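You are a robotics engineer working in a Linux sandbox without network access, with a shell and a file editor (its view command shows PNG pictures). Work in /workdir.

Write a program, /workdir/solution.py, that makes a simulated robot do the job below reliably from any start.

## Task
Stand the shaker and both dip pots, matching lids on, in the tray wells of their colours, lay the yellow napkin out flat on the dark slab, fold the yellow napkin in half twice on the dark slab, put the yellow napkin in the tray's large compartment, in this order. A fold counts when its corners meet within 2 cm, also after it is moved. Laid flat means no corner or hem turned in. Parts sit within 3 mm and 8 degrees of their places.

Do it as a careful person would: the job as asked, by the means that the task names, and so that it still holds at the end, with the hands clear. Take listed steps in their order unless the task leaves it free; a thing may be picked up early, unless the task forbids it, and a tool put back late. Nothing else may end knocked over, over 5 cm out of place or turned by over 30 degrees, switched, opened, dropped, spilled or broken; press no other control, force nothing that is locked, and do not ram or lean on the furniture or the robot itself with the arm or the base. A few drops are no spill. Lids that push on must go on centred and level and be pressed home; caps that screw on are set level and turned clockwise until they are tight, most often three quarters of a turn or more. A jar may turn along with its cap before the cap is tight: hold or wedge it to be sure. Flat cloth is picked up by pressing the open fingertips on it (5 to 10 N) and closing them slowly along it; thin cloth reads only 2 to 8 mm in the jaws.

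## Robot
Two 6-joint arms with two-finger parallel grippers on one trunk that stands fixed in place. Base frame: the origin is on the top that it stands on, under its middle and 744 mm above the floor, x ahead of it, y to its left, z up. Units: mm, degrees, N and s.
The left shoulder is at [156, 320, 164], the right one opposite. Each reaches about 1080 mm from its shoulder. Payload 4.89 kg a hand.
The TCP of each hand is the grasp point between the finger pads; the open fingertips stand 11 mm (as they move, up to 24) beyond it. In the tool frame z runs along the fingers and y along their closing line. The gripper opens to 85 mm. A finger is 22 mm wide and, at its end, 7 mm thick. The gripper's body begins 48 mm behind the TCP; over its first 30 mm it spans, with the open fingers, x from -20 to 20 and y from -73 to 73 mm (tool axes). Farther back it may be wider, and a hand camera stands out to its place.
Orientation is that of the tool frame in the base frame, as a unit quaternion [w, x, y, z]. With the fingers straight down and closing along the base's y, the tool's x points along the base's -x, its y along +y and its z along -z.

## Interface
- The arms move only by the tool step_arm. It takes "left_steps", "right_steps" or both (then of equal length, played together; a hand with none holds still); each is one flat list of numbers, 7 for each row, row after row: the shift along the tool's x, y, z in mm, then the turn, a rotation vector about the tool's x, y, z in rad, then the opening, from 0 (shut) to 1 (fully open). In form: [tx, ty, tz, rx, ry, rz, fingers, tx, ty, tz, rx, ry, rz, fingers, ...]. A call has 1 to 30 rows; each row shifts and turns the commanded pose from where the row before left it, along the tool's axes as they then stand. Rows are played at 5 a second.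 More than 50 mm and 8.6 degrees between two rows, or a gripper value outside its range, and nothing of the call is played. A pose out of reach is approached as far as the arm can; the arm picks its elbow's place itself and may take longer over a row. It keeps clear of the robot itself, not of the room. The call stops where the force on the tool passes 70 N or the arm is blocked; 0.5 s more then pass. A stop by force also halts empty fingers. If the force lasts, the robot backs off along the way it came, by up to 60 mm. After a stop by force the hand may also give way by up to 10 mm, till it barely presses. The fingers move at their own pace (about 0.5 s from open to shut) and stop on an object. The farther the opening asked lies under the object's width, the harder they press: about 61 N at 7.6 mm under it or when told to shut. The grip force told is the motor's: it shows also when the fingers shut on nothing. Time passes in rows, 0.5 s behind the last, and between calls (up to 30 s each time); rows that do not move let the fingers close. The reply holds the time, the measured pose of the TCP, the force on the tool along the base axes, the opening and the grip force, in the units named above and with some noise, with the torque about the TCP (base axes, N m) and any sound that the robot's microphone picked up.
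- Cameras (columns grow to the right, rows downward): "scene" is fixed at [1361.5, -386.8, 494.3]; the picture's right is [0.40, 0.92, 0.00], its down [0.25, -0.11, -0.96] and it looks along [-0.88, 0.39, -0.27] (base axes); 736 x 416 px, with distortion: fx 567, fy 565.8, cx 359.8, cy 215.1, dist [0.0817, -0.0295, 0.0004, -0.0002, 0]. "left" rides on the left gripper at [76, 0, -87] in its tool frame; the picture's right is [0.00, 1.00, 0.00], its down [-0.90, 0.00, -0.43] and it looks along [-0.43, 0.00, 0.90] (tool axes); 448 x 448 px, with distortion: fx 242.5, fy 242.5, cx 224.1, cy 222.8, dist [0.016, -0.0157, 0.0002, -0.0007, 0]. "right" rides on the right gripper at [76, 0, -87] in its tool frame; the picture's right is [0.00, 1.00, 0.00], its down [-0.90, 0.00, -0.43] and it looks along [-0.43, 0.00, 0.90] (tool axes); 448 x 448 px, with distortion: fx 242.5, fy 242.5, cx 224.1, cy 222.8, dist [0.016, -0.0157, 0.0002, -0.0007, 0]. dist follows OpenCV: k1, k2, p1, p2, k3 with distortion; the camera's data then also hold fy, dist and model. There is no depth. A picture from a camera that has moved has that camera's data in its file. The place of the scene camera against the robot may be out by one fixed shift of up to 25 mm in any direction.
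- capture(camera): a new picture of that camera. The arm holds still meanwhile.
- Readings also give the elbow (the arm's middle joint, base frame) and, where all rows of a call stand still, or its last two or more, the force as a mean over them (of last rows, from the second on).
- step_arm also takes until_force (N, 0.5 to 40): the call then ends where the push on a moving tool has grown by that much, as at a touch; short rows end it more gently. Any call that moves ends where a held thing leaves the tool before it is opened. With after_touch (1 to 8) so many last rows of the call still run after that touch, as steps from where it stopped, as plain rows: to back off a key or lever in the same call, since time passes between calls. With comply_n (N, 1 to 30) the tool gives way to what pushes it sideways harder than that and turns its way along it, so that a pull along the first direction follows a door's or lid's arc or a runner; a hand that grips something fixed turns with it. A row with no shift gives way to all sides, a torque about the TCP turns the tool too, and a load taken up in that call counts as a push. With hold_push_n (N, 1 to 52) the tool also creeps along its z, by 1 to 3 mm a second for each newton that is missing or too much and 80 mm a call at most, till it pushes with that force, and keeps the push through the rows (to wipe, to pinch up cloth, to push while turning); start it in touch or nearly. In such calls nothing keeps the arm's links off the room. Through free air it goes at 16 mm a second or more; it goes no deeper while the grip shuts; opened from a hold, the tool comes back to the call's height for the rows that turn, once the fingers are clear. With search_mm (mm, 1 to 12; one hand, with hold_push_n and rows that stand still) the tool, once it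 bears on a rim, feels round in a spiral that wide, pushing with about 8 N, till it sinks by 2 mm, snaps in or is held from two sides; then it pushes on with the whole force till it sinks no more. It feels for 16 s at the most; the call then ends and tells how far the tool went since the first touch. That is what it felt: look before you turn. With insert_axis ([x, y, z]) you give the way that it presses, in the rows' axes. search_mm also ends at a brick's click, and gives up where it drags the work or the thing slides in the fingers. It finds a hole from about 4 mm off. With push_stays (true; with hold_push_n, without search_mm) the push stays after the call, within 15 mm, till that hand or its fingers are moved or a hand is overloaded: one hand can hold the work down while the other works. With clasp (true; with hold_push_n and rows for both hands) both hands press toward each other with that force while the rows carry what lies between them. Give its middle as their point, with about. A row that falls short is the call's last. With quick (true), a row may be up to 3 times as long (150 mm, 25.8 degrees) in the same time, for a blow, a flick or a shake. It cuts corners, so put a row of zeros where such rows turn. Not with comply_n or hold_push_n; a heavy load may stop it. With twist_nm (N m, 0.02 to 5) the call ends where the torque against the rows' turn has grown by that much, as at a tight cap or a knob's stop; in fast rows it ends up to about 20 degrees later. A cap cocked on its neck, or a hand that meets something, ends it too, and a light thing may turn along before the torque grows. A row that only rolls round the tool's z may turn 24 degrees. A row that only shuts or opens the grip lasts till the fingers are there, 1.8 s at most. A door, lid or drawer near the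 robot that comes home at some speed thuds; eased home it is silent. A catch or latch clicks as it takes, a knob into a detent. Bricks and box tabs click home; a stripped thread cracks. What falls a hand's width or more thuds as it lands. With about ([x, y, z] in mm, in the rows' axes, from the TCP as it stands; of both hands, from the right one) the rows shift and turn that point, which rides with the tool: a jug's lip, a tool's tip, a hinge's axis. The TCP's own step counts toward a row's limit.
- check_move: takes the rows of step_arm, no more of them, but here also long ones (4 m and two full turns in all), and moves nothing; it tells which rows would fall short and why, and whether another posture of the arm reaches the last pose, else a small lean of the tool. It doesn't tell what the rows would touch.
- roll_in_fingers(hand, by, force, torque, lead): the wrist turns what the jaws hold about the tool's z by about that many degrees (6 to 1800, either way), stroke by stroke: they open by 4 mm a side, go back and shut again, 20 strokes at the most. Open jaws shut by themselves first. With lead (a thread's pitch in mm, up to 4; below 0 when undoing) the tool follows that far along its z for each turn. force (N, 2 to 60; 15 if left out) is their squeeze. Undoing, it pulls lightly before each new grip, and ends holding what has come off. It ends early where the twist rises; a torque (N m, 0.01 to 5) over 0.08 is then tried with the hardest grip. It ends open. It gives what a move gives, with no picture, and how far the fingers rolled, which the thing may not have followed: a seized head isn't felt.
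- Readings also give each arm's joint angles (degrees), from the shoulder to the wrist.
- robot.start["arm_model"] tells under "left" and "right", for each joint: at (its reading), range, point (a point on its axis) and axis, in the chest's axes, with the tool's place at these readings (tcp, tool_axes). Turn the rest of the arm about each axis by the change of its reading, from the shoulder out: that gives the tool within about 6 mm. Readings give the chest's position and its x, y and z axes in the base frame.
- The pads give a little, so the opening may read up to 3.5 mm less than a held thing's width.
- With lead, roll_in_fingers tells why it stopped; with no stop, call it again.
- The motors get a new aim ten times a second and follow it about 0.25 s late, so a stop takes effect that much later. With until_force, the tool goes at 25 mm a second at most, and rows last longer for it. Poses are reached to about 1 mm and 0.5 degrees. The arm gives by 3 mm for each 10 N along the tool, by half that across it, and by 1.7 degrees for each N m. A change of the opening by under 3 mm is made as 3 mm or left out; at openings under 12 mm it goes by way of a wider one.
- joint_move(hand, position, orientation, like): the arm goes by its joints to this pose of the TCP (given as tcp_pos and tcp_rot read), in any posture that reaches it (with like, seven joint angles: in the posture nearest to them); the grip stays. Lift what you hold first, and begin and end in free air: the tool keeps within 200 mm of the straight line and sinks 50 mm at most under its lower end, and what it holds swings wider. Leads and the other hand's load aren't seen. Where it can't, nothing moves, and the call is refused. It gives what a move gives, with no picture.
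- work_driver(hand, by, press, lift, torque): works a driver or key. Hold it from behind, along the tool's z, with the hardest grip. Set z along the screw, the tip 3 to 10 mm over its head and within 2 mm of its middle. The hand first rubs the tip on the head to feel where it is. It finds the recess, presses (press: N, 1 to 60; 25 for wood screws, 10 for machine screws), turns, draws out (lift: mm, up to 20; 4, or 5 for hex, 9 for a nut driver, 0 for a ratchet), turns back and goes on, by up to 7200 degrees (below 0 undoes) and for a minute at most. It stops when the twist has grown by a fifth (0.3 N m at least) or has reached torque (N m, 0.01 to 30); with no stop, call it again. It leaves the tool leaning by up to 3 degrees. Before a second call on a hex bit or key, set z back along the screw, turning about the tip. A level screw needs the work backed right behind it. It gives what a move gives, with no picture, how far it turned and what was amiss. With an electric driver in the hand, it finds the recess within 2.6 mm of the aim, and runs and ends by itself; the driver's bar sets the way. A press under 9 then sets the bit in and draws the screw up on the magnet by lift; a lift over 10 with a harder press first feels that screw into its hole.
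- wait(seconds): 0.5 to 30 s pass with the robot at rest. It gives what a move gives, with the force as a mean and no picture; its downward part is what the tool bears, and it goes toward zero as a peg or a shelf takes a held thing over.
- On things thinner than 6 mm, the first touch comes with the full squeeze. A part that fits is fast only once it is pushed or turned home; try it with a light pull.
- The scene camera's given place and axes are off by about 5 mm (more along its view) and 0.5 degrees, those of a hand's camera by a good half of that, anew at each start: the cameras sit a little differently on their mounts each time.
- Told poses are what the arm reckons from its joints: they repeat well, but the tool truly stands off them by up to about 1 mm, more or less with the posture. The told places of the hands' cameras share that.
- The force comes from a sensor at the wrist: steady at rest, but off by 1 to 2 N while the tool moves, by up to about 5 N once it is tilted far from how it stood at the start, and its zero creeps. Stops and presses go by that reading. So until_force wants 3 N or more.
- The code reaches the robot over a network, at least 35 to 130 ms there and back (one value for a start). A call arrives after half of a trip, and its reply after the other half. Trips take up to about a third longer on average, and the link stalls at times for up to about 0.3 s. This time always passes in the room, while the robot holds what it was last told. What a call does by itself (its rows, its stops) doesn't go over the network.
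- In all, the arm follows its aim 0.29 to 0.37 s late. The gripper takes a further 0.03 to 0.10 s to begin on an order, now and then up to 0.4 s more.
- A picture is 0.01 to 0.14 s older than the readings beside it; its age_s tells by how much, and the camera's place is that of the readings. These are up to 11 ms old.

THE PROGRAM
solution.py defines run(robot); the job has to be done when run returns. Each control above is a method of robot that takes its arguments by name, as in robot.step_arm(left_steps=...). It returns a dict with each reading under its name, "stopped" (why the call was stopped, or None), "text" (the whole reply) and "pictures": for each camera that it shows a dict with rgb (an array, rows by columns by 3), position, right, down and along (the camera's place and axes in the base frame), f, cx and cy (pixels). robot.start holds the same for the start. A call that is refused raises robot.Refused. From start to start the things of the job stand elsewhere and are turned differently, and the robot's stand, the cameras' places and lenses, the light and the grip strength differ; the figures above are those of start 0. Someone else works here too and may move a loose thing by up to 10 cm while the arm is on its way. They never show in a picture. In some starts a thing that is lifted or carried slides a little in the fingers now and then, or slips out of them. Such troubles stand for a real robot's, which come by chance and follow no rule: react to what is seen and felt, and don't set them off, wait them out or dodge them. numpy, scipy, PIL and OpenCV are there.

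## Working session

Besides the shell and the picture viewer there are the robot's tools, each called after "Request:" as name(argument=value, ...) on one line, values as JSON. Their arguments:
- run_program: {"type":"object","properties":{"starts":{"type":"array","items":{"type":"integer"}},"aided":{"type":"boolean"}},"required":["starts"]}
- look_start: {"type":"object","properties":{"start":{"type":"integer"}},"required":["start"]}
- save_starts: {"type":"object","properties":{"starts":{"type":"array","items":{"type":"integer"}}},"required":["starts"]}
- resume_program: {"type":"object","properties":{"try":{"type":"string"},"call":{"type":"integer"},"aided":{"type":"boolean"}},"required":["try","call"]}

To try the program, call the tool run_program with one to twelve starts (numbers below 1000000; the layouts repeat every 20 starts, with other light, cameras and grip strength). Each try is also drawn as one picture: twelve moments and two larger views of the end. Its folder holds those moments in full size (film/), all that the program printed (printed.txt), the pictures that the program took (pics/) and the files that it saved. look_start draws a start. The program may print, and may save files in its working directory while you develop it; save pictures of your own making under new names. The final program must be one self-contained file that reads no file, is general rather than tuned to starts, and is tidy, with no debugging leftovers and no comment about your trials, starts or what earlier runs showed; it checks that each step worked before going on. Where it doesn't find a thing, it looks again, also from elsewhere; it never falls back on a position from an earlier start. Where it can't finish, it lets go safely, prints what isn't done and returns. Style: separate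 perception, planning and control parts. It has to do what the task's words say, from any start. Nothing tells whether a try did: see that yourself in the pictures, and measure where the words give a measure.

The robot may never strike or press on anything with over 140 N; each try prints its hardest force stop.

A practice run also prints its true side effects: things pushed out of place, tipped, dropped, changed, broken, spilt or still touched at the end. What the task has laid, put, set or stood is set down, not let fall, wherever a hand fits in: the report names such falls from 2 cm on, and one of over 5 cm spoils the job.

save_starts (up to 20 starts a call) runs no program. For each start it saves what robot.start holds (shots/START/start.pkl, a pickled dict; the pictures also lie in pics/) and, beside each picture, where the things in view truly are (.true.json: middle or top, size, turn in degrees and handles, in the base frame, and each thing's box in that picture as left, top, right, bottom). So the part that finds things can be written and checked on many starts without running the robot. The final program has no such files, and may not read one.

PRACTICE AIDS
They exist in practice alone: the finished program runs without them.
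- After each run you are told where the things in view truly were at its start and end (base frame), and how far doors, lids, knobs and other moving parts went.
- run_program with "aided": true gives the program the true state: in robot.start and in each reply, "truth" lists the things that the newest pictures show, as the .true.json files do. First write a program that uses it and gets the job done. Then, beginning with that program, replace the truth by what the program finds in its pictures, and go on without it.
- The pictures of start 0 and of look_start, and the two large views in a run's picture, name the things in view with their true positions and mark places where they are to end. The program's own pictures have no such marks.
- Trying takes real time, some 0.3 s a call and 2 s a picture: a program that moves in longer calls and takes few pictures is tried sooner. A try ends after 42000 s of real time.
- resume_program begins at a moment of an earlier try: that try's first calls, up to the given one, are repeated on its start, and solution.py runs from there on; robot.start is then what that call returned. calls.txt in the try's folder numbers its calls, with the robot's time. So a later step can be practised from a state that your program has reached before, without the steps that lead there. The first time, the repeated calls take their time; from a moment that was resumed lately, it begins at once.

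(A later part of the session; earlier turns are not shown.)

Request:
run_program(starts=[252,273,294,315,336,357,378,399,401,423,445,467], aided=true)

```text
start 252: the program ran to its end; ended at 378 s after 224 calls; force stops 0; side effects: dabba leaflet was pushed out of place; picture: runs/029_start252/film.png
truly, at the start (base frame, mm): bamboo tasting tray middle [336.0, 546.0, 2.0], turned -148.0 degrees; salsa pot middle [465.0, -173.0, 13.0], turned 68.0 degrees; salsa pot lid middle [124.0, -119.0, 6.0], turned 42.0 degrees; guacamole pot middle [268.0, -163.0, 13.0], turned -88.0 degrees; guacamole pot lid middle [370.0, -119.0, 6.0], turned 81.0 degrees; pepper shaker middle [114.0, -239.0, 22.0], turned 132.0 degrees; yellow napkin middle [297.0, 162.0, -2.0], its own corners [[301.0, 264.0, -6.0], [434.0, 312.0, -7.0], [365.0, 216.0, -5.0], [252.0, -12.0, -6.0]], 44% lying open; dark slab top [312.0, 144.0, -8.0], turned -92.0 degrees; tray's large compartment top [312.0, 583.0, -2.0], turned -148.0 degrees
truly, at the end (base frame, mm): bamboo tasting tray middle [336.0, 546.0, 2.0], turned -148.0 degrees; salsa pot middle [465.0, -173.0, 13.0], turned 68.0 degrees; salsa pot lid middle [124.0, -119.0, 6.0], turned 42.0 degrees; guacamole pot middle [268.0, -163.0, 13.0], turned -88.0 degrees; guacamole pot lid middle [370.0, -119.0, 6.0], turned 81.0 degrees; pepper shaker middle [114.0, -239.0, 22.0], turned 132.0 degrees; yellow napkin middle [101.0, 152.0, 4.0], its own corners [[71.0, 27.0, 7.0], [117.0, 259.0, -4.0], [117.0, 277.0, -7.0], [79.0, -30.0, 7.0]], 40% lying open; dark slab top [312.0, 144.0, -8.0], turned -92.0 degrees; tray's large compartment top [312.0, 583.0, -2.0], turned -148.0 degrees

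start 273: the program ran to its end; ended at 413 s after 223 calls; force stops 0; side effects: none; picture: runs/029_start273/film.png
truly, at the start (base frame, mm): bamboo tasting tray middle [364.0, 396.0, 8.0], turned -101.0 degrees; salsa pot middle [449.0, -210.0, 19.0], turned -144.0 degrees; salsa pot lid middle [438.0, -312.0, 12.0], turned 104.0 degrees; guacamole pot middle [206.0, -325.0, 19.0], turned 92.0 degrees; guacamole pot lid middle [337.0, -356.0, 12.0], turned 180.0 degrees; pepper shaker middle [298.0, -212.0, 28.0], turned -28.0 degrees; yellow napkin middle [279.0, 48.0, 4.0], its own corners [[284.0, 149.0, 0.0], [417.0, 197.0, -1.0], [347.0, 100.0, 1.0], [229.0, -126.0, 0.0]], 43% lying open; dark slab top [303.0, 20.0, -1.0], turned -93.0 degrees; tray's large compartment top [321.0, 404.0, 4.0], turned -101.0 degrees
truly, at the end (base frame, mm): bamboo tasting tray middle [364.0, 396.0, 8.0], turned -101.0 degrees; salsa pot middle [449.0, -210.0, 19.0], turned -144.0 degrees; salsa pot lid middle [438.0, -312.0, 12.0], turned 104.0 degrees; guacamole pot middle [206.0, -325.0, 19.0], turned 92.0 degrees; guacamole pot lid middle [337.0, -356.0, 12.0], turned 180.0 degrees; pepper shaker middle [298.0, -212.0, 28.0], turned -28.0 degrees; yellow napkin middle [339.0, 449.0, 17.0], its own corners [[247.0, 501.0, 5.0], [448.0, 520.0, -1.0], [417.0, 573.0, -1.0], [261.0, 494.0, 6.0]], 32% lying open; dark slab top [303.0, 20.0, -1.0], turned -93.0 degrees; tray's large compartment top [321.0, 404.0, 4.0], turned -101.0 degrees

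start 294: the program ran to its end; ended at 481 s after 234 calls; force stops 0; side effects: none; picture: runs/029_start294/film.png
truly, at the start (base frame, mm): bamboo tasting tray middle [341.0, 461.0, 9.0], turned -35.0 degrees; salsa pot middle [297.0, -421.0, 19.0], turned -149.0 degrees; salsa pot lid middle [479.0, -225.0, 12.0], turned 147.0 degrees; guacamole pot middle [411.0, -441.0, 19.0], turned 160.0 degrees; guacamole pot lid middle [418.0, -335.0, 12.0], turned -110.0 degrees; pepper shaker middle [95.0, -279.0, 27.0], turned -41.0 degrees; yellow napkin middle [295.0, 32.0, 5.0], its own corners [[286.0, 133.0, 1.0], [412.0, 199.0, 0.0], [356.0, 94.0, 2.0], [270.0, -146.0, 1.0]], 44% lying open; dark slab top [331.0, 31.0, -1.0], turned -96.0 degrees; tray's large compartment top [316.0, 428.0, 5.0], turned -35.0 degrees
truly, at the end (base frame, mm): bamboo tasting tray middle [341.0, 461.0, 9.0], turned -35.0 degrees; salsa pot middle [297.0, -421.0, 19.0], turned -149.0 degrees; salsa pot lid middle [479.0, -225.0, 12.0], turned 147.0 degrees; guacamole pot middle [411.0, -441.0, 19.0], turned 160.0 degrees; guacamole pot lid middle [418.0, -335.0, 12.0], turned -110.0 degrees; pepper shaker middle [95.0, -279.0, 27.0], turned -41.0 degrees; yellow napkin middle [318.0, 107.0, 15.0], its own corners [[267.0, -41.0, 4.0], [398.0, 156.0, 0.0], [387.0, 23.0, 10.0], [223.0, 58.0, 41.0]], 31% lying open; dark slab top [331.0, 31.0, -1.0], turned -96.0 degrees; tray's large compartment top [316.0, 428.0, 5.0], turned -35.0 degrees

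start 315: the program ran to its end; ended at 343 s after 182 calls; force stops 0; side effects: none; picture: runs/029_start315/film.png
truly, at the start (base frame, mm): bamboo tasting tray middle [295.0, 412.0, 1.0], turned -156.0 degrees; salsa pot middle [394.0, -447.0, 12.0], turned 70.0 degrees; salsa pot lid middle [495.0, -461.0, 4.0], turned 96.0 degrees; guacamole pot middle [476.0, -316.0, 12.0], turned -3.0 degrees; guacamole pot lid middle [375.0, -297.0, 4.0], turned 92.0 degrees; pepper shaker middle [245.0, -348.0, 21.0], turned 85.0 degrees; yellow napkin middle [327.0, -14.0, -4.0], its own corners [[315.0, 87.0, -9.0], [439.0, 156.0, -9.0], [386.0, 49.0, -7.0], [308.0, -193.0, -8.0]], 44% lying open; dark slab top [302.0, -7.0, -10.0], turned -84.0 degrees; tray's large compartment top [277.0, 454.0, -4.0], turned -156.0 degrees; wooden rolling pin middle [134.0, -870.0, 169.0], turned -76.0 degrees
truly, at the end (base frame, mm): bamboo tasting tray middle [295.0, 412.0, 1.0], turned -156.0 degrees; salsa pot middle [394.0, -447.0, 12.0], turned 70.0 degrees; salsa pot lid middle [495.0, -461.0, 4.0], turned 96.0 degrees; guacamole pot middle [476.0, -316.0, 12.0], turned -3.0 degrees; guacamole pot lid middle [375.0, -297.0, 4.0], turned 92.0 degrees; pepper shaker middle [245.0, -348.0, 21.0], turned 85.0 degrees; yellow napkin middle [286.0, 403.0, 8.0], its own corners [[361.0, 395.0, -3.0], [263.0, 291.0, 14.0], [354.0, 271.0, 6.0], [366.0, 404.0, 0.0]], 31% lying open; dark slab top [302.0, -7.0, -10.0], turned -84.0 degrees; tray's large compartment top [277.0, 454.0, -4.0], turned -156.0 degrees

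start 336: the program ran to its end; ended at 451 s after 233 calls; force stops 1, the hardest at 90 N; side effects: none; picture: runs/029_start336/film.png
truly, at the start (base frame, mm): bamboo tasting tray middle [216.0, 193.0, 7.0], turned -89.0 degrees; salsa pot middle [224.0, -494.0, 19.0], turned 10.0 degrees; salsa pot lid middle [-4.0, -259.0, 11.0], turned 55.0 degrees; guacamole pot middle [274.0, -637.0, 19.0], turned -171.0 degrees; guacamole pot lid middle [379.0, -445.0, 11.0], turned -37.0 degrees; pepper shaker middle [208.0, -389.0, 28.0], turned -48.0 degrees; yellow napkin middle [255.0, -134.0, 2.0], its own corners [[266.0, -33.0, -2.0], [401.0, 8.0, -3.0], [326.0, -85.0, -1.0], [198.0, -305.0, -2.0]], 43% lying open; dark slab top [261.0, -138.0, -3.0], turned -93.0 degrees; tray's large compartment top [169.0, 193.0, 3.0], turned -89.0 degrees; wooden rolling pin middle [-54.0, -961.0, 177.0], turned -85.0 degrees
truly, at the end (base frame, mm): bamboo tasting tray middle [216.0, 193.0, 7.0], turned -89.0 degrees; salsa pot middle [224.0, -494.0, 19.0], turned 10.0 degrees; salsa pot lid middle [-4.0, -259.0, 11.0], turned 55.0 degrees; guacamole pot middle [274.0, -637.0, 19.0], turned -171.0 degrees; guacamole pot lid middle [379.0, -445.0, 11.0], turned -37.0 degrees; pepper shaker middle [208.0, -389.0, 28.0], turned -48.0 degrees; yellow napkin middle [170.0, 201.0, 7.0], its own corners [[224.0, 268.0, 10.0], [235.0, 291.0, 11.0], [241.0, 286.0, 3.0], [228.0, 254.0, 3.0]], 25% lying open; dark slab top [261.0, -138.0, -3.0], turned -93.0 degrees; tray's large compartment top [169.0, 193.0, 3.0], turned -89.0 degrees

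start 357: the program ran to its end; ended at 326 s after 172 calls; force stops 0; side effects: none; picture: runs/029_start357/film.png
truly, at the start (base frame, mm): bamboo tasting tray middle [309.0, 522.0, 10.0], turned -163.0 degrees; salsa pot middle [453.0, -132.0, 22.0], turned 13.0 degrees; salsa pot lid middle [322.0, -253.0, 14.0], turned -34.0 degrees; guacamole pot middle [422.0, -266.0, 22.0], turned 103.0 degrees; guacamole pot lid middle [316.0, -126.0, 14.0], turned -119.0 degrees; pepper shaker middle [215.0, -125.0, 32.0], turned 0.0 degrees; yellow napkin middle [300.0, 144.0, 5.0], its own corners [[304.0, 246.0, 1.0], [436.0, 295.0, 0.0], [368.0, 197.0, 2.0], [252.0, -30.0, 1.0]], 43% lying open; dark slab top [324.0, 117.0, 0.0], turned -93.0 degrees; tray's large compartment top [295.0, 567.0, 6.0], turned -163.0 degrees
truly, at the end (base frame, mm): bamboo tasting tray middle [309.0, 522.0, 10.0], turned -163.0 degrees; salsa pot middle [453.0, -132.0, 22.0], turned 13.0 degrees; salsa pot lid middle [322.0, -253.0, 14.0], turned -34.0 degrees; guacamole pot middle [422.0, -266.0, 22.0], turned 103.0 degrees; guacamole pot lid middle [316.0, -126.0, 14.0], turned -119.0 degrees; pepper shaker middle [215.0, -125.0, 32.0], turned 0.0 degrees; yellow napkin middle [318.0, 153.0, 7.0], its own corners [[216.0, 268.0, 0.0], [203.0, 208.0, 12.0], [234.0, 61.0, 0.0], [270.0, 29.0, 0.0]], 39% lying open; dark slab top [324.0, 117.0, 0.0], turned -93.0 degrees; tray's large compartment top [295.0, 567.0, 6.0], turned -163.0 degrees

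start 378: the program ran to its end; ended at 373 s after 195 calls; force stops 0; side effects: none; picture: runs/029_start378/film.png
truly, at the start (base frame, mm): bamboo tasting tray middle [356.0, 391.0, 1.0], turned 94.0 degrees; salsa pot middle [229.0, -448.0, 11.0], turned 121.0 degrees; salsa pot lid middle [183.0, -323.0, 4.0], turned 97.0 degrees; guacamole pot middle [460.0, -287.0, 11.0], turned 51.0 degrees; guacamole pot lid middle [235.0, -241.0, 4.0], turned 2.0 degrees; pepper shaker middle [342.0, -363.0, 20.0], turned -177.0 degrees; yellow napkin middle [294.0, 39.0, -4.0], its own corners [[299.0, 141.0, -8.0], [431.0, 189.0, -9.0], [362.0, 92.0, -7.0], [245.0, -135.0, -8.0]], 43% lying open; dark slab top [318.0, 12.0, -9.0], turned -93.0 degrees; tray's large compartment top [400.0, 395.0, -3.0], turned 94.0 degrees
truly, at the end (base frame, mm): bamboo tasting tray middle [356.0, 391.0, 1.0], turned 94.0 degrees; salsa pot middle [229.0, -448.0, 11.0], turned 121.0 degrees; salsa pot lid middle [183.0, -323.0, 4.0], turned 97.0 degrees; guacamole pot middle [460.0, -287.0, 11.0], turned 51.0 degrees; guacamole pot lid middle [235.0, -241.0, 4.0], turned 2.0 degrees; pepper shaker middle [342.0, -363.0, 20.0], turned -177.0 degrees; yellow napkin middle [399.0, 383.0, 1.0], its own corners [[341.0, 293.0, -3.0], [338.0, 294.0, -2.0], [330.0, 298.0, 6.0], [337.0, 299.0, 7.0]], 26% lying open; dark slab top [318.0, 12.0, -9.0], turned -93.0 degrees; tray's large compartment top [400.0, 395.0, -3.0], turned 94.0 degrees

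start 399: the program ran to its end; ended at 384 s after 222 calls; force stops 0; side effects: tt napkin is still touched; picture: runs/029_start399/film.png
truly, at the start (base frame, mm): bamboo tasting tray middle [315.0, 385.0, 0.0], turned 7.0 degrees; salsa pot middle [20.0, -229.0, 10.0], turned -87.0 degrees; salsa pot lid middle [188.0, -298.0, 3.0], turned -177.0 degrees; guacamole pot middle [429.0, -447.0, 10.0], turned -31.0 degrees; guacamole pot lid middle [265.0, -375.0, 3.0], turned 15.0 degrees; pepper shaker middle [335.0, -255.0, 19.0], turned 108.0 degrees; yellow napkin middle [292.0, 9.0, -4.0], its own corners [[291.0, 112.0, -8.0], [421.0, 166.0, -9.0], [357.0, 67.0, -7.0], [250.0, -173.0, -8.0]], 43% lying open; dark slab top [306.0, -3.0, -10.0], turned -96.0 degrees; tray's large compartment top [321.0, 343.0, -4.0], turned 7.0 degrees
truly, at the end (base frame, mm): bamboo tasting tray middle [315.0, 385.0, 0.0], turned 7.0 degrees; salsa pot middle [20.0, -229.0, 10.0], turned -87.0 degrees; salsa pot lid middle [188.0, -298.0, 3.0], turned -177.0 degrees; guacamole pot middle [429.0, -447.0, 10.0], turned -31.0 degrees; guacamole pot lid middle [265.0, -375.0, 3.0], turned 15.0 degrees; pepper shaker middle [335.0, -255.0, 19.0], turned 108.0 degrees; yellow napkin middle [305.0, 379.0, 7.0], its own corners [[383.0, 527.0, -3.0], [132.0, 444.0, -9.0], [383.0, 421.0, -3.0], [396.0, 422.0, -2.0]], 45% lying open; dark slab top [306.0, -3.0, -10.0], turned -96.0 degrees; tray's large compartment top [321.0, 343.0, -4.0], turned 7.0 degrees

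start 401: the program ran to its end; ended at 340 s after 183 calls; force stops 1, the hardest at 82 N; side effects: none; picture: runs/029_start401/film.png
truly, at the start (base frame, mm): bamboo tasting tray middle [312.0, 471.0, 7.0], turned -170.0 degrees; salsa pot middle [359.0, -258.0, 18.0], turned -30.0 degrees; salsa pot lid middle [431.0, -149.0, 10.0], turned -138.0 degrees; guacamole pot middle [449.0, -337.0, 18.0], turned 132.0 degrees; guacamole pot lid middle [229.0, -128.0, 10.0], turned 9.0 degrees; pepper shaker middle [187.0, -247.0, 27.0], turned 53.0 degrees; yellow napkin middle [213.0, 129.0, 2.0], its own corners [[220.0, 231.0, -2.0], [353.0, 276.0, -3.0], [281.0, 181.0, 0.0], [160.0, -44.0, -3.0]], 43% lying open; dark slab top [284.0, 98.0, -3.0], turned -92.0 degrees; tray's large compartment top [304.0, 514.0, 3.0], turned -170.0 degrees
truly, at the end (base frame, mm): bamboo tasting tray middle [312.0, 471.0, 7.0], turned -170.0 degrees; salsa pot middle [359.0, -258.0, 18.0], turned -30.0 degrees; salsa pot lid middle [431.0, -149.0, 10.0], turned -138.0 degrees; guacamole pot middle [449.0, -337.0, 18.0], turned 132.0 degrees; guacamole pot lid middle [229.0, -128.0, 10.0], turned 9.0 degrees; pepper shaker middle [187.0, -247.0, 27.0], turned 53.0 degrees; yellow napkin middle [304.0, 76.0, 4.0], its own corners [[182.0, 49.0, -3.0], [252.0, -28.0, 4.0], [278.0, 25.0, -3.0], [183.0, 99.0, -3.0]], 32% lying open; dark slab top [284.0, 98.0, -3.0], turned -92.0 degrees; tray's large compartment top [304.0, 514.0, 3.0], turned -170.0 degrees

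start 423: the program ran to its end; ended at 371 s after 202 calls; force stops 0; side effects: none; picture: runs/029_start423/film.png
truly, at the start (base frame, mm): bamboo tasting tray middle [333.0, 426.0, 7.0], turned 80.0 degrees; salsa pot middle [157.0, -191.0, 18.0], turned -175.0 degrees; salsa pot lid middle [303.0, -176.0, 10.0], turned 78.0 degrees; guacamole pot middle [440.0, -232.0, 18.0], turned -1.0 degrees; guacamole pot lid middle [411.0, -432.0, 10.0], turned 34.0 degrees; pepper shaker middle [313.0, -323.0, 28.0], turned 124.0 degrees; yellow napkin middle [249.0, 75.0, 1.0], its own corners [[246.0, 177.0, -3.0], [375.0, 234.0, -4.0], [313.0, 133.0, -1.0], [217.0, -102.0, -3.0]], 44% lying open; dark slab top [300.0, 54.0, -4.0], turned -93.0 degrees; tray's large compartment top [380.0, 419.0, 2.0], turned 80.0 degrees
truly, at the end (base frame, mm): bamboo tasting tray middle [333.0, 426.0, 7.0], turned 80.0 degrees; salsa pot middle [157.0, -191.0, 18.0], turned -175.0 degrees; salsa pot lid middle [303.0, -176.0, 10.0], turned 78.0 degrees; guacamole pot middle [440.0, -232.0, 18.0], turned -1.0 degrees; guacamole pot lid middle [411.0, -432.0, 10.0], turned 34.0 degrees; pepper shaker middle [313.0, -323.0, 28.0], turned 124.0 degrees; yellow napkin middle [370.0, 447.0, 11.0], its own corners [[304.0, 587.0, 1.0], [482.0, 467.0, 11.0], [469.0, 476.0, 4.0], [318.0, 563.0, 47.0]], 34% lying open; dark slab top [300.0, 54.0, -4.0], turned -93.0 degrees; tray's large compartment top [380.0, 419.0, 2.0], turned 80.0 degrees

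start 445: the program ran to its end; ended at 333 s after 173 calls; force stops 0; side effects: none; picture: runs/029_start445/film.png
truly, at the start (base frame, mm): bamboo tasting tray middle [463.0, 421.0, 4.0], turned 165.0 degrees; salsa pot middle [7.0, -131.0, 16.0], turned -96.0 degrees; salsa pot lid middle [220.0, -428.0, 8.0], turned 159.0 degrees; guacamole pot middle [333.0, -334.0, 16.0], turned -44.0 degrees; guacamole pot lid middle [149.0, -209.0, 8.0], turned 102.0 degrees; pepper shaker middle [407.0, -251.0, 25.0], turned 47.0 degrees; yellow napkin middle [297.0, 37.0, -1.0], its own corners [[315.0, 137.0, -5.0], [452.0, 169.0, -6.0], [372.0, 81.0, -4.0], [227.0, -129.0, -5.0]], 43% lying open; dark slab top [318.0, 7.0, -6.0], turned -100.0 degrees; tray's large compartment top [475.0, 466.0, 0.0], turned 165.0 degrees
truly, at the end (base frame, mm): bamboo tasting tray middle [463.0, 421.0, 4.0], turned 165.0 degrees; salsa pot middle [7.0, -131.0, 16.0], turned -96.0 degrees; salsa pot lid middle [220.0, -428.0, 8.0], turned 159.0 degrees; guacamole pot middle [333.0, -334.0, 16.0], turned -44.0 degrees; guacamole pot lid middle [149.0, -209.0, 8.0], turned 102.0 degrees; pepper shaker middle [407.0, -251.0, 25.0], turned 47.0 degrees; yellow napkin middle [366.0, -30.0, 4.0], its own corners [[418.0, -167.0, -3.0], [445.0, -47.0, -6.0], [247.0, -68.0, -5.0], [236.0, -65.0, -3.0]], 36% lying open; dark slab top [318.0, 7.0, -6.0], turned -100.0 degrees; tray's large compartment top [475.0, 466.0, 0.0], turned 165.0 degrees

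start 467: the program ran to its end; ended at 345 s after 176 calls; force stops 0; side effects: none; picture: runs/029_start467/film.png
truly, at the start (base frame, mm): bamboo tasting tray middle [310.0, 315.0, 2.0], turned 177.0 degrees; salsa pot middle [309.0, -326.0, 13.0], turned 110.0 degrees; salsa pot lid middle [560.0, -298.0, 5.0], turned -119.0 degrees; guacamole pot middle [473.0, -299.0, 13.0], turned 88.0 degrees; guacamole pot lid middle [182.0, -310.0, 5.0], turned -81.0 degrees; pepper shaker middle [450.0, -438.0, 21.0], turned -66.0 degrees; yellow napkin middle [313.0, -40.0, -2.0], its own corners [[306.0, 61.0, -7.0], [433.0, 124.0, -7.0], [375.0, 20.0, -5.0], [283.0, -219.0, -6.0]], 44% lying open; dark slab top [324.0, -70.0, -8.0], turned -88.0 degrees; tray's large compartment top [313.0, 358.0, -2.0], turned 177.0 degrees; wooden rolling pin middle [91.0, -920.0, 171.0], turned -80.0 degrees
truly, at the end (base frame, mm): bamboo tasting tray middle [310.0, 315.0, 2.0], turned 177.0 degrees; salsa pot middle [309.0, -326.0, 13.0], turned 110.0 degrees; salsa pot lid middle [560.0, -298.0, 5.0], turned -119.0 degrees; guacamole pot middle [473.0, -299.0, 13.0], turned 88.0 degrees; guacamole pot lid middle [182.0, -310.0, 5.0], turned -81.0 degrees; pepper shaker middle [450.0, -438.0, 21.0], turned -66.0 degrees; yellow napkin middle [355.0, -31.0, -1.0], its own corners [[424.0, -137.0, -7.0], [406.0, -33.0, -6.0], [442.0, 35.0, -7.0], [423.0, -123.0, -7.0]], 34% lying open; dark slab top [324.0, -70.0, -8.0], turned -88.0 degrees; tray's large compartment top [313.0, 358.0, -2.0], turned 177.0 degrees
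```

```bash
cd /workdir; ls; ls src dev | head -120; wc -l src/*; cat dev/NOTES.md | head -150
```

```text
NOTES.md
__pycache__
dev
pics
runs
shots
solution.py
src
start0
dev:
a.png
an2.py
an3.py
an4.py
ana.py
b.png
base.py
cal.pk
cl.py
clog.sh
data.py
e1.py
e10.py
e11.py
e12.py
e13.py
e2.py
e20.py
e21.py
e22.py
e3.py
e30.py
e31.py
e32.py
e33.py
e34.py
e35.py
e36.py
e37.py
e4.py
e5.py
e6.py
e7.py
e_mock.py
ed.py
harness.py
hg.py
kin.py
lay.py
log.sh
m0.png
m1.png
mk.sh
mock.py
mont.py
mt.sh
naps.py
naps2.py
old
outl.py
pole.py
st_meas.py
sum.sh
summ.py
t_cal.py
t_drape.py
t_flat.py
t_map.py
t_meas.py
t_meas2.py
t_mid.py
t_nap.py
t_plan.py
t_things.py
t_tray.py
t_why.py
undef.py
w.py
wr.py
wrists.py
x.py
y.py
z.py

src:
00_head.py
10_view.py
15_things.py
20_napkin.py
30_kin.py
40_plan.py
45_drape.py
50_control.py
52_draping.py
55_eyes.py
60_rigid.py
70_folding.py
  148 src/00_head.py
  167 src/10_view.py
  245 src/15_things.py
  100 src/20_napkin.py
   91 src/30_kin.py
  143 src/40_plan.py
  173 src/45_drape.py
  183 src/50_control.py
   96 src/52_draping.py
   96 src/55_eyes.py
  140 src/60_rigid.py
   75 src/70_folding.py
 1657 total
```

```bash
cd /workdir; cat src/45_drape.py src/52_draping.py
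```

```text
# ======================================================================================
# Planning: cloth
# ======================================================================================

# Cloth is moved in one way only: it is pinched up by one hand or two, lifted till it hangs,
# and laid down again in a forward sweep. The fingers close along the forward heading, `yaw`.

# Two hands stand `half` to either side of the middle; 0 means one hand. The middle is where the fingers
# meet; open, they stand `ahead` of it. They bear on the table from the `opening` down to the width `gathered`.
# `hang` is the length of cloth that then hangs under them.
Grasp = namedtuple("Grasp", "middle yaw half opening gathered ahead hang")
Lay = namedtuple("Lay", "end yaw cost")  # where the middle ends up, and how much worse that is than the best choice
Hold = namedtuple("Hold", "side turn tilt")  # one hand's side (1 is left), and its orientation against the heading

# The cloth is lifted by `lift` before it travels, and arrives with its end `cruise` above the table. That end brushes
# the table for the length `brush` while the hands sink by `dip`, and is drawn on by `drag` while the rest is laid.
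# `leans` is the choice of forward leans at the sweep's two ends. The fingers open to `release` and `leave` (forward, up).
Manner = namedtuple("Manner", "lift cruise brush dip drag leans release leave pace")
SPREADING = Manner(80, 60, 60, 30, 0, ((0, -25), (0, 0), (20, 0), (-20, -20)), 30, (30, 2), 20)
FOLDING = Manner(180, 40, 125, 32, 25, ((0, 35), (0, 20)), 14, (22, 26), 12)
STOWING = Manner(230, 100, 75, 24, 15, ((0, 35), (0, 20), (20, 20), (0, 0)), 14, (22, 26), 12)


class Drape(namedtuple("Drape", "grasp lay manner lean holds")):
    """One move of the cloth."""

    REACH, RAISE, SWING, SWEEP, LEAVE = np.s_[:3], np.s_[3:5], np.s_[5:14], np.s_[14:20], np.s_[20:]

    def stances(self):
        """The way of the fingertips, as rows of x, y, z, yaw, half and forward lean."""
        grasp, lay, manner, (early, late) = self[:4]
        hang, hover, slack_half = grasp.hang, TRAVEL_HEIGHT + 20, max(grasp.half - 1.5, 0)
        run = hang - manner.dip + manner.drag + manner.brush

        def over_grasp(ahead, up, half):
            return [*grasp.middle + at_height(ahead * heading(grasp.yaw), up), grasp.yaw, half, 0]

        def over_end(ahead, up, lean):
            return [*lay.end + at_height(ahead * heading(lay.yaw), up), grasp.yaw + wrap(lay.yaw - grasp.yaw), slack_half, lean]

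        lifted = over_grasp(-min(manner.lift, hang) / 2 * (grasp.ahead > 0), manner.lift, slack_half)
        return np.array([
            over_grasp(grasp.ahead, hover, grasp.half and grasp.half + 15),
            over_grasp(grasp.ahead, 45, grasp.half), over_grasp(grasp.ahead, 5, grasp.half),
            over_grasp(0, 5, slack_half), over_grasp(0, 25, slack_half),
            *np.linspace(lifted, over_end(-run - 10, hang + manner.cruise, early), 9),
            over_end(-run - 10, hang + 20, early), over_end(-run, hang + 2, early),
            *np.linspace(over_end(manner.brush - run, hang - manner.dip, early), over_end(-25, 23, late), 3),
            over_end(0, 8, late),
            over_end(manner.leave[0], 8 + manner.leave[1], late), over_end(30, hover, 0)])

    def poses(self, hold, opening=0.0):
        """A hand's poses at all stances. A tilted finger bears with its corner, and is set off by as much."""
        stances = self.stances()
        rots = Rotation.from_euler("ZY", stances[:, [3, 5]], degrees=True).as_matrix() @ tool_rot(hold.turn, hold.tilt)
        aside = hold.side * stances[:, 4] - 8 * np.sign(hold.turn * hold.tilt)
        tips = stances[:, :3] + np.c_[(aside * heading(stances[:, 3] + 90)).T, abs(rots[:, 2, :2]) @ [11, 7 + opening / 2]]
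        return Pose(tips - tip_reach(opening) * rots[..., 2], rots)

    def stations(self, phase, opening=0.0):
        """The stations of a phase for `Arms.glide`; with no opening given, the fingers stay as they are."""
        ways = [[Pose(*pose) for pose in zip(*self.poses(hold, opening))][phase] for hold in self.holds.values()]
        return [{hand: (pose, opening) if opening else pose for hand, pose in zip(self.holds, poses)} for poses in zip(*ways)]

    def sheet(self):
        """The hanging cloth on its way, as upright capsules."""
        stances = self.stances()[self.SWING.start + 2:self.SWEEP.stop]
        width = max(self.grasp.half + 30, 85) * np.c_[heading(stances[:, 3] + 90).T, np.zeros(len(stances))]
        drop = np.minimum(stances[:, 2:3] - self.lay.end[2], self.grasp.hang) * UP
        return capsules([(stances[:, :3] + t * width, stances[:, :3] + t * width - drop, 6) for t in np.linspace(-1, 1, 9)])


class ClothPlanner:
    """Chooses where the napkin is pinched and laid, and with which hands in which postures."""

    TILTS = (0, 15, -15, 30, -30)
    ENOUGH = 16.0
    HEM_DEPTH, CREASE_DEPTH, RIDGE_OPENING, RIDGE_TRAVEL = 36.5, 24.0, 44.0, 27.0
    RIDGE_INSETS = ((14, 14), (24, 24))

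    def __init__(self, planner):
        self.planner, self.site = planner, planner.site

    def spreading(self, napkin, side):
        """The move that takes the napkin up by its straightest stretch of hem and lays it out on the slab."""
        edges = [edge for edge in napkin.edges(50) if 0.4 * side < span(edge.start, edge.end) < 1.08 * side]
        lays = self._lays_on_slab(side, side, side / 2 - self.HEM_DEPTH, 10)
        for edge in sorted(edges, key=lambda edge: -span(edge.start, edge.end) - 200 * edge.square.sum()):
            along = unit(edge.end - edge.start)
            insets = [np.interp(span(edge.start, edge.end), (200, 280), (32 if square else 13, 48)) for square in edge.square]
            ends = edge.start + insets[0] * along, edge.end - insets[1] * along
            grasp = self._edge_grasp(np.mean(ends, axis=0), bearing(along) - 90, span(*ends) / 2, self.HEM_DEPTH, side)
            drape = self._drape([grasp], lays, SPREADING)
            if drape:
                return drape
        return None

    def folding(self, napkin, yaw, offset):
        """The move that pinches the napkin up along its middle line across a heading, so that its halves hang together."""
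        centre, yaw, length, width = napkin.box(yaw)
        insets = self.RIDGE_INSETS[int(width > 0.75 * length)]
        middle = self.site.ground(centre + offset @ heading(yaw) * heading(yaw))
        hang = length / 2 - 21
        grasps = [Grasp(middle, way, (width - sum(insets)) / 2, self.RIDGE_OPENING, self.RIDGE_TRAVEL and self.RIDGE_OPENING - self.RIDGE_TRAVEL, 0, hang) for way in (yaw, yaw + 180)]
        return self._drape(grasps, self._lays_on_slab(length / 2, width, hang - length / 4, 30), FOLDING)

    def stowing(self, napkin, yaw):
        """The move that takes the folded napkin by its crease, which lies toward a heading, and lays it in the tray."""
        (centre, yaw, length, _), compartment = napkin.box(yaw), self.site.tray.compartment
        crease = centre + napkin.chord(centre, heading(yaw))[1] * heading(yaw)
        grasp = self._edge_grasp(crease, yaw, 0, self.CREASE_DEPTH, length)
        lays = [Lay(compartment.centre + at_height((grasp.hang - length / 2) * heading(way), 0), way, 0)
                for way in compartment.yaw + np.arange(0, 360, 90)]
        return self._drape([grasp], lays, STOWING)

    def _edge_grasp(self, place, yaw, half, depth, length):
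        """One finger pins the cloth at a depth from its edge, and the other pushes the edge up to it."""
        opening = depth + 8
        return Grasp(self.site.ground(place - depth * heading(yaw)), yaw, half, opening, 0, opening / 2, length - depth)

    def _lays_on_slab(self, depth, width, lead, every):
        """Lays, every so many degrees, that leave a cloth of this size on the slab, its middle `lead` behind the hands."""
        slab, lays = self.site.slab, []
        corners = np.array(list(itertools.product((-depth / 2, depth / 2), (-width / 2, width / 2), [0])))
        for yaw, ahead, left in itertools.product(slab.yaw + np.arange(0, 360, every), (12, 36), (0, 36, -36)):
            centre, axes = slab.centre + slab.axes() @ [ahead, left, 0], turn(UP, yaw)
            if slab.beyond(centre + corners @ axes.T).max() < -6:
                cost = 0.12 * np.hypot(ahead - 12, left) + 0.1 * abs(wrap(yaw - slab.yaw, 90))
                lays.append(Lay(centre + lead * axes[:, 0], yaw, cost))
        return lays

    def _drape(self, grasps, lays, manner):
        """The best move that takes one of the grasps to one of the lays; None if there is none."""
        options = [(lay.cost + 0.04 * abs(wrap(lay.yaw - grasp.yaw)) + 6 * rank, Drape(grasp, lay, manner, lean, None))
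                   for grasp, lay, (rank, lean) in itertools.product(grasps, lays, enumerate(manner.leans))]
        things = self.site.obstacles()
        best, most = None, -np.inf
        for cost, drape in sorted(options, key=lambda option: option[0]):
            if most > self.ENOUGH - cost - 8:
                break
            if gap(drape.sheet(), TRUNK if things is None else joined(TRUNK, things)).min() > 0:
                for hands in (HANDS, HANDS[::-1]):
                    worth, holds = self._pair(drape, *hands) if drape.grasp.half else self._single(drape, hands[0])
                    if worth - cost > most:
                        best, most = drape._replace(holds=holds), worth - cost
        return best

    def _holds(self, drape, hand, side):
        """The holds with which a hand gets through a move on its own, each with its postures and its room."""
        holds = [Hold(side, *way) for way in itertools.product((90, -90), self.TILTS)]
        postures = arm_joints(hand, stack([drape.poses(hold) for hold in holds]))
        rooms = self.planner.room(hand, postures, drape.manner.release, things=self.site.obstacles()).min(-1)
        smooth = abs(np.diff(postures, axis=1)).max((1, 2)) < 100
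        return [option for option, usable in zip(zip(holds, postures, rooms), smooth & (rooms > 1)) if usable]

    def _best(self, options):
        """Of (room, holds) pairs, the worth and the holds of the best one."""
        rated = [(min(room, self.ENOUGH) - sum((hold.tilt / 10) ** 2 for hold in holds.values()), holds)
                 for room, holds in options if room > 1]
        return max(rated, key=lambda option: option[0], default=(-np.inf, None))

    def _single(self, drape, hand):
        return self._best((min(room, self.planner.room_from_resting(hand, postures)), {hand: hold})
                          for hold, postures, room in self._holds(drape, hand, 0))

    def _pair(self, drape, *hands):
        sides = [[(hold, arm_shape(hand, postures, drape.manner.release)[1], room)
                  for hold, postures, room in self._holds(drape, hand, side)] for hand, side in zip(hands, (1, -1))]
        pairs = (zip(*pair) for pair in itertools.product(*sides))
        return self._best((min(*rooms, mutual_room(*links).min(), stand_room(*links[::-1]).min()), dict(zip(hands, holds)))
                          for holds, links, rooms in pairs)


class Draping:
    """Plays the moves of the cloth."""

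    PRESSES = (6.0, 8.0, 10.0)
    EASED = 0.35
    GENTLE_OPENING, LEAST_WIDTH, LEAST_SQUEEZE = 2.0, 1.0, 4.0

    def __init__(self, arms):
        self.arms = arms

    def run(self, drape):
        """Plays a whole move. Returns whether the fingers got hold of the cloth."""
        arms, reach = self.arms, drape.stations(drape.REACH, drape.grasp.opening)
        hover, *later = drape.stations(np.s_[:])
        arms.travel(hover, later, drape.manner.release)
        arms.move(*reach, step=30)
        held = self.take(drape)
        if held:
            self.lay(drape)
        else:
            arms.move(*reach[::-1], step=30)
        arms.grip({hand: FULL_OPENING for hand in drape.holds})
        return held

    def take(self, drape):
        """Pinches the cloth and raises it a little; a hand that comes up empty tries again. Returns whether all hold."""
        arms, empty = self.arms, list(drape.holds)
        low, raised = drape.stations(drape.RAISE)
        ready = drape.stations(drape.REACH, drape.grasp.opening)[-1]
        for press in self.PRESSES:
            self.pinch(drape.grasp, empty, press)
            self.follow([raised], 12)
            empty = [hand for hand in drape.holds if arms.width(hand) < self.LEAST_WIDTH]
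            if not empty:
                return True
            arms.grip({hand: drape.grasp.opening for hand in empty})
            arms.glide({**low, **{hand: ready[hand] for hand in empty}}, step=10)
        arms.grip({hand: drape.grasp.opening for hand in drape.holds})
        return False

    def pinch(self, grasp, hands, press):
        """Presses the open fingertips on the cloth and closes them slowly along it, no harder than it takes."""
        arms = self.arms
        arms.wait()
        free = {hand: arms.force(hand)[2] for hand in hands}
        for force, opening in ((press, grasp.gathered), (self.EASED * press, self.GENTLE_OPENING)) if grasp.gathered else ((press, self.GENTLE_OPENING),):
            arms.press(hands, force, free)
            self.close(grasp, hands, opening)
        arms.glide({hand: shifted(arms.aim[hand], (2 + arms.GIVE * force) * UP) for hand in hands})
        self.secure(hands)

    def close(self, grasp, hands, goal):
        """Closes the fingers step by step, with their tips on one level."""
        arms, start = self.arms, self.arms.opening[hands[0]]

        def closing(aim, opening):
            slide = at_height(grasp.ahead * (opening - start) / grasp.opening * heading(grasp.yaw), 0.7 * (opening < 9))
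            return shifted(aim, slide - (tip_reach(opening) - tip_reach(start)) * aim.rot[:, 2]), opening

        openings = np.linspace(start, goal, int((start - goal) / 7) + 2)[1:]
        self.check(arms.play({hand: [closing(arms.aim[hand], opening) for opening in openings] for hand in hands}))

    def secure(self, hands):
        """Shuts those hands fully that don't feel the cloth."""
        loose = {hand: 0 for hand in hands if self.arms.squeeze(hand) < self.LEAST_SQUEEZE}
        if loose:
            self.arms.grip(loose)

    def lay(self, drape):
        """Lets the cloth hang and come to rest, sweeps it onto its place and lets go."""
        arms, manner = self.arms, drape.manner
        sweep, (aside, above) = drape.stations(drape.SWEEP), drape.stations(drape.LEAVE, manner.release)
        self.follow(drape.stations(drape.SWING), 30)
        self.follow(sweep[:1] * 4 + sweep, manner.pace)
        arms.glide(*drape.stations(drape.SWEEP, manner.release)[-1:] * 3)
        arms.move(aside, step=10)
        arms.move(above)

    def follow(self, stations, step):
        """Goes through stations, and goes on if a hand loses the cloth, so that the other still lays it down."""
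        for _ in range(3):
            if not self.check(self.arms.glide(*stations, step=step)):
                break
            distances = [sum(np.linalg.norm(pose.pos - self.arms.aim[hand].pos) for hand, pose in station.items())
                         for station in stations]
            stations = stations[np.argmin(distances):]
        self.secure(stations[-1])

    @staticmethod
    def check(stopped):
        """Returns whether a call ended because cloth slipped out; any other stop is trouble."""
        if stopped and "left the tool" not in stopped:
            raise Trouble("a move with the napkin " + stopped)
        return bool(stopped)
```

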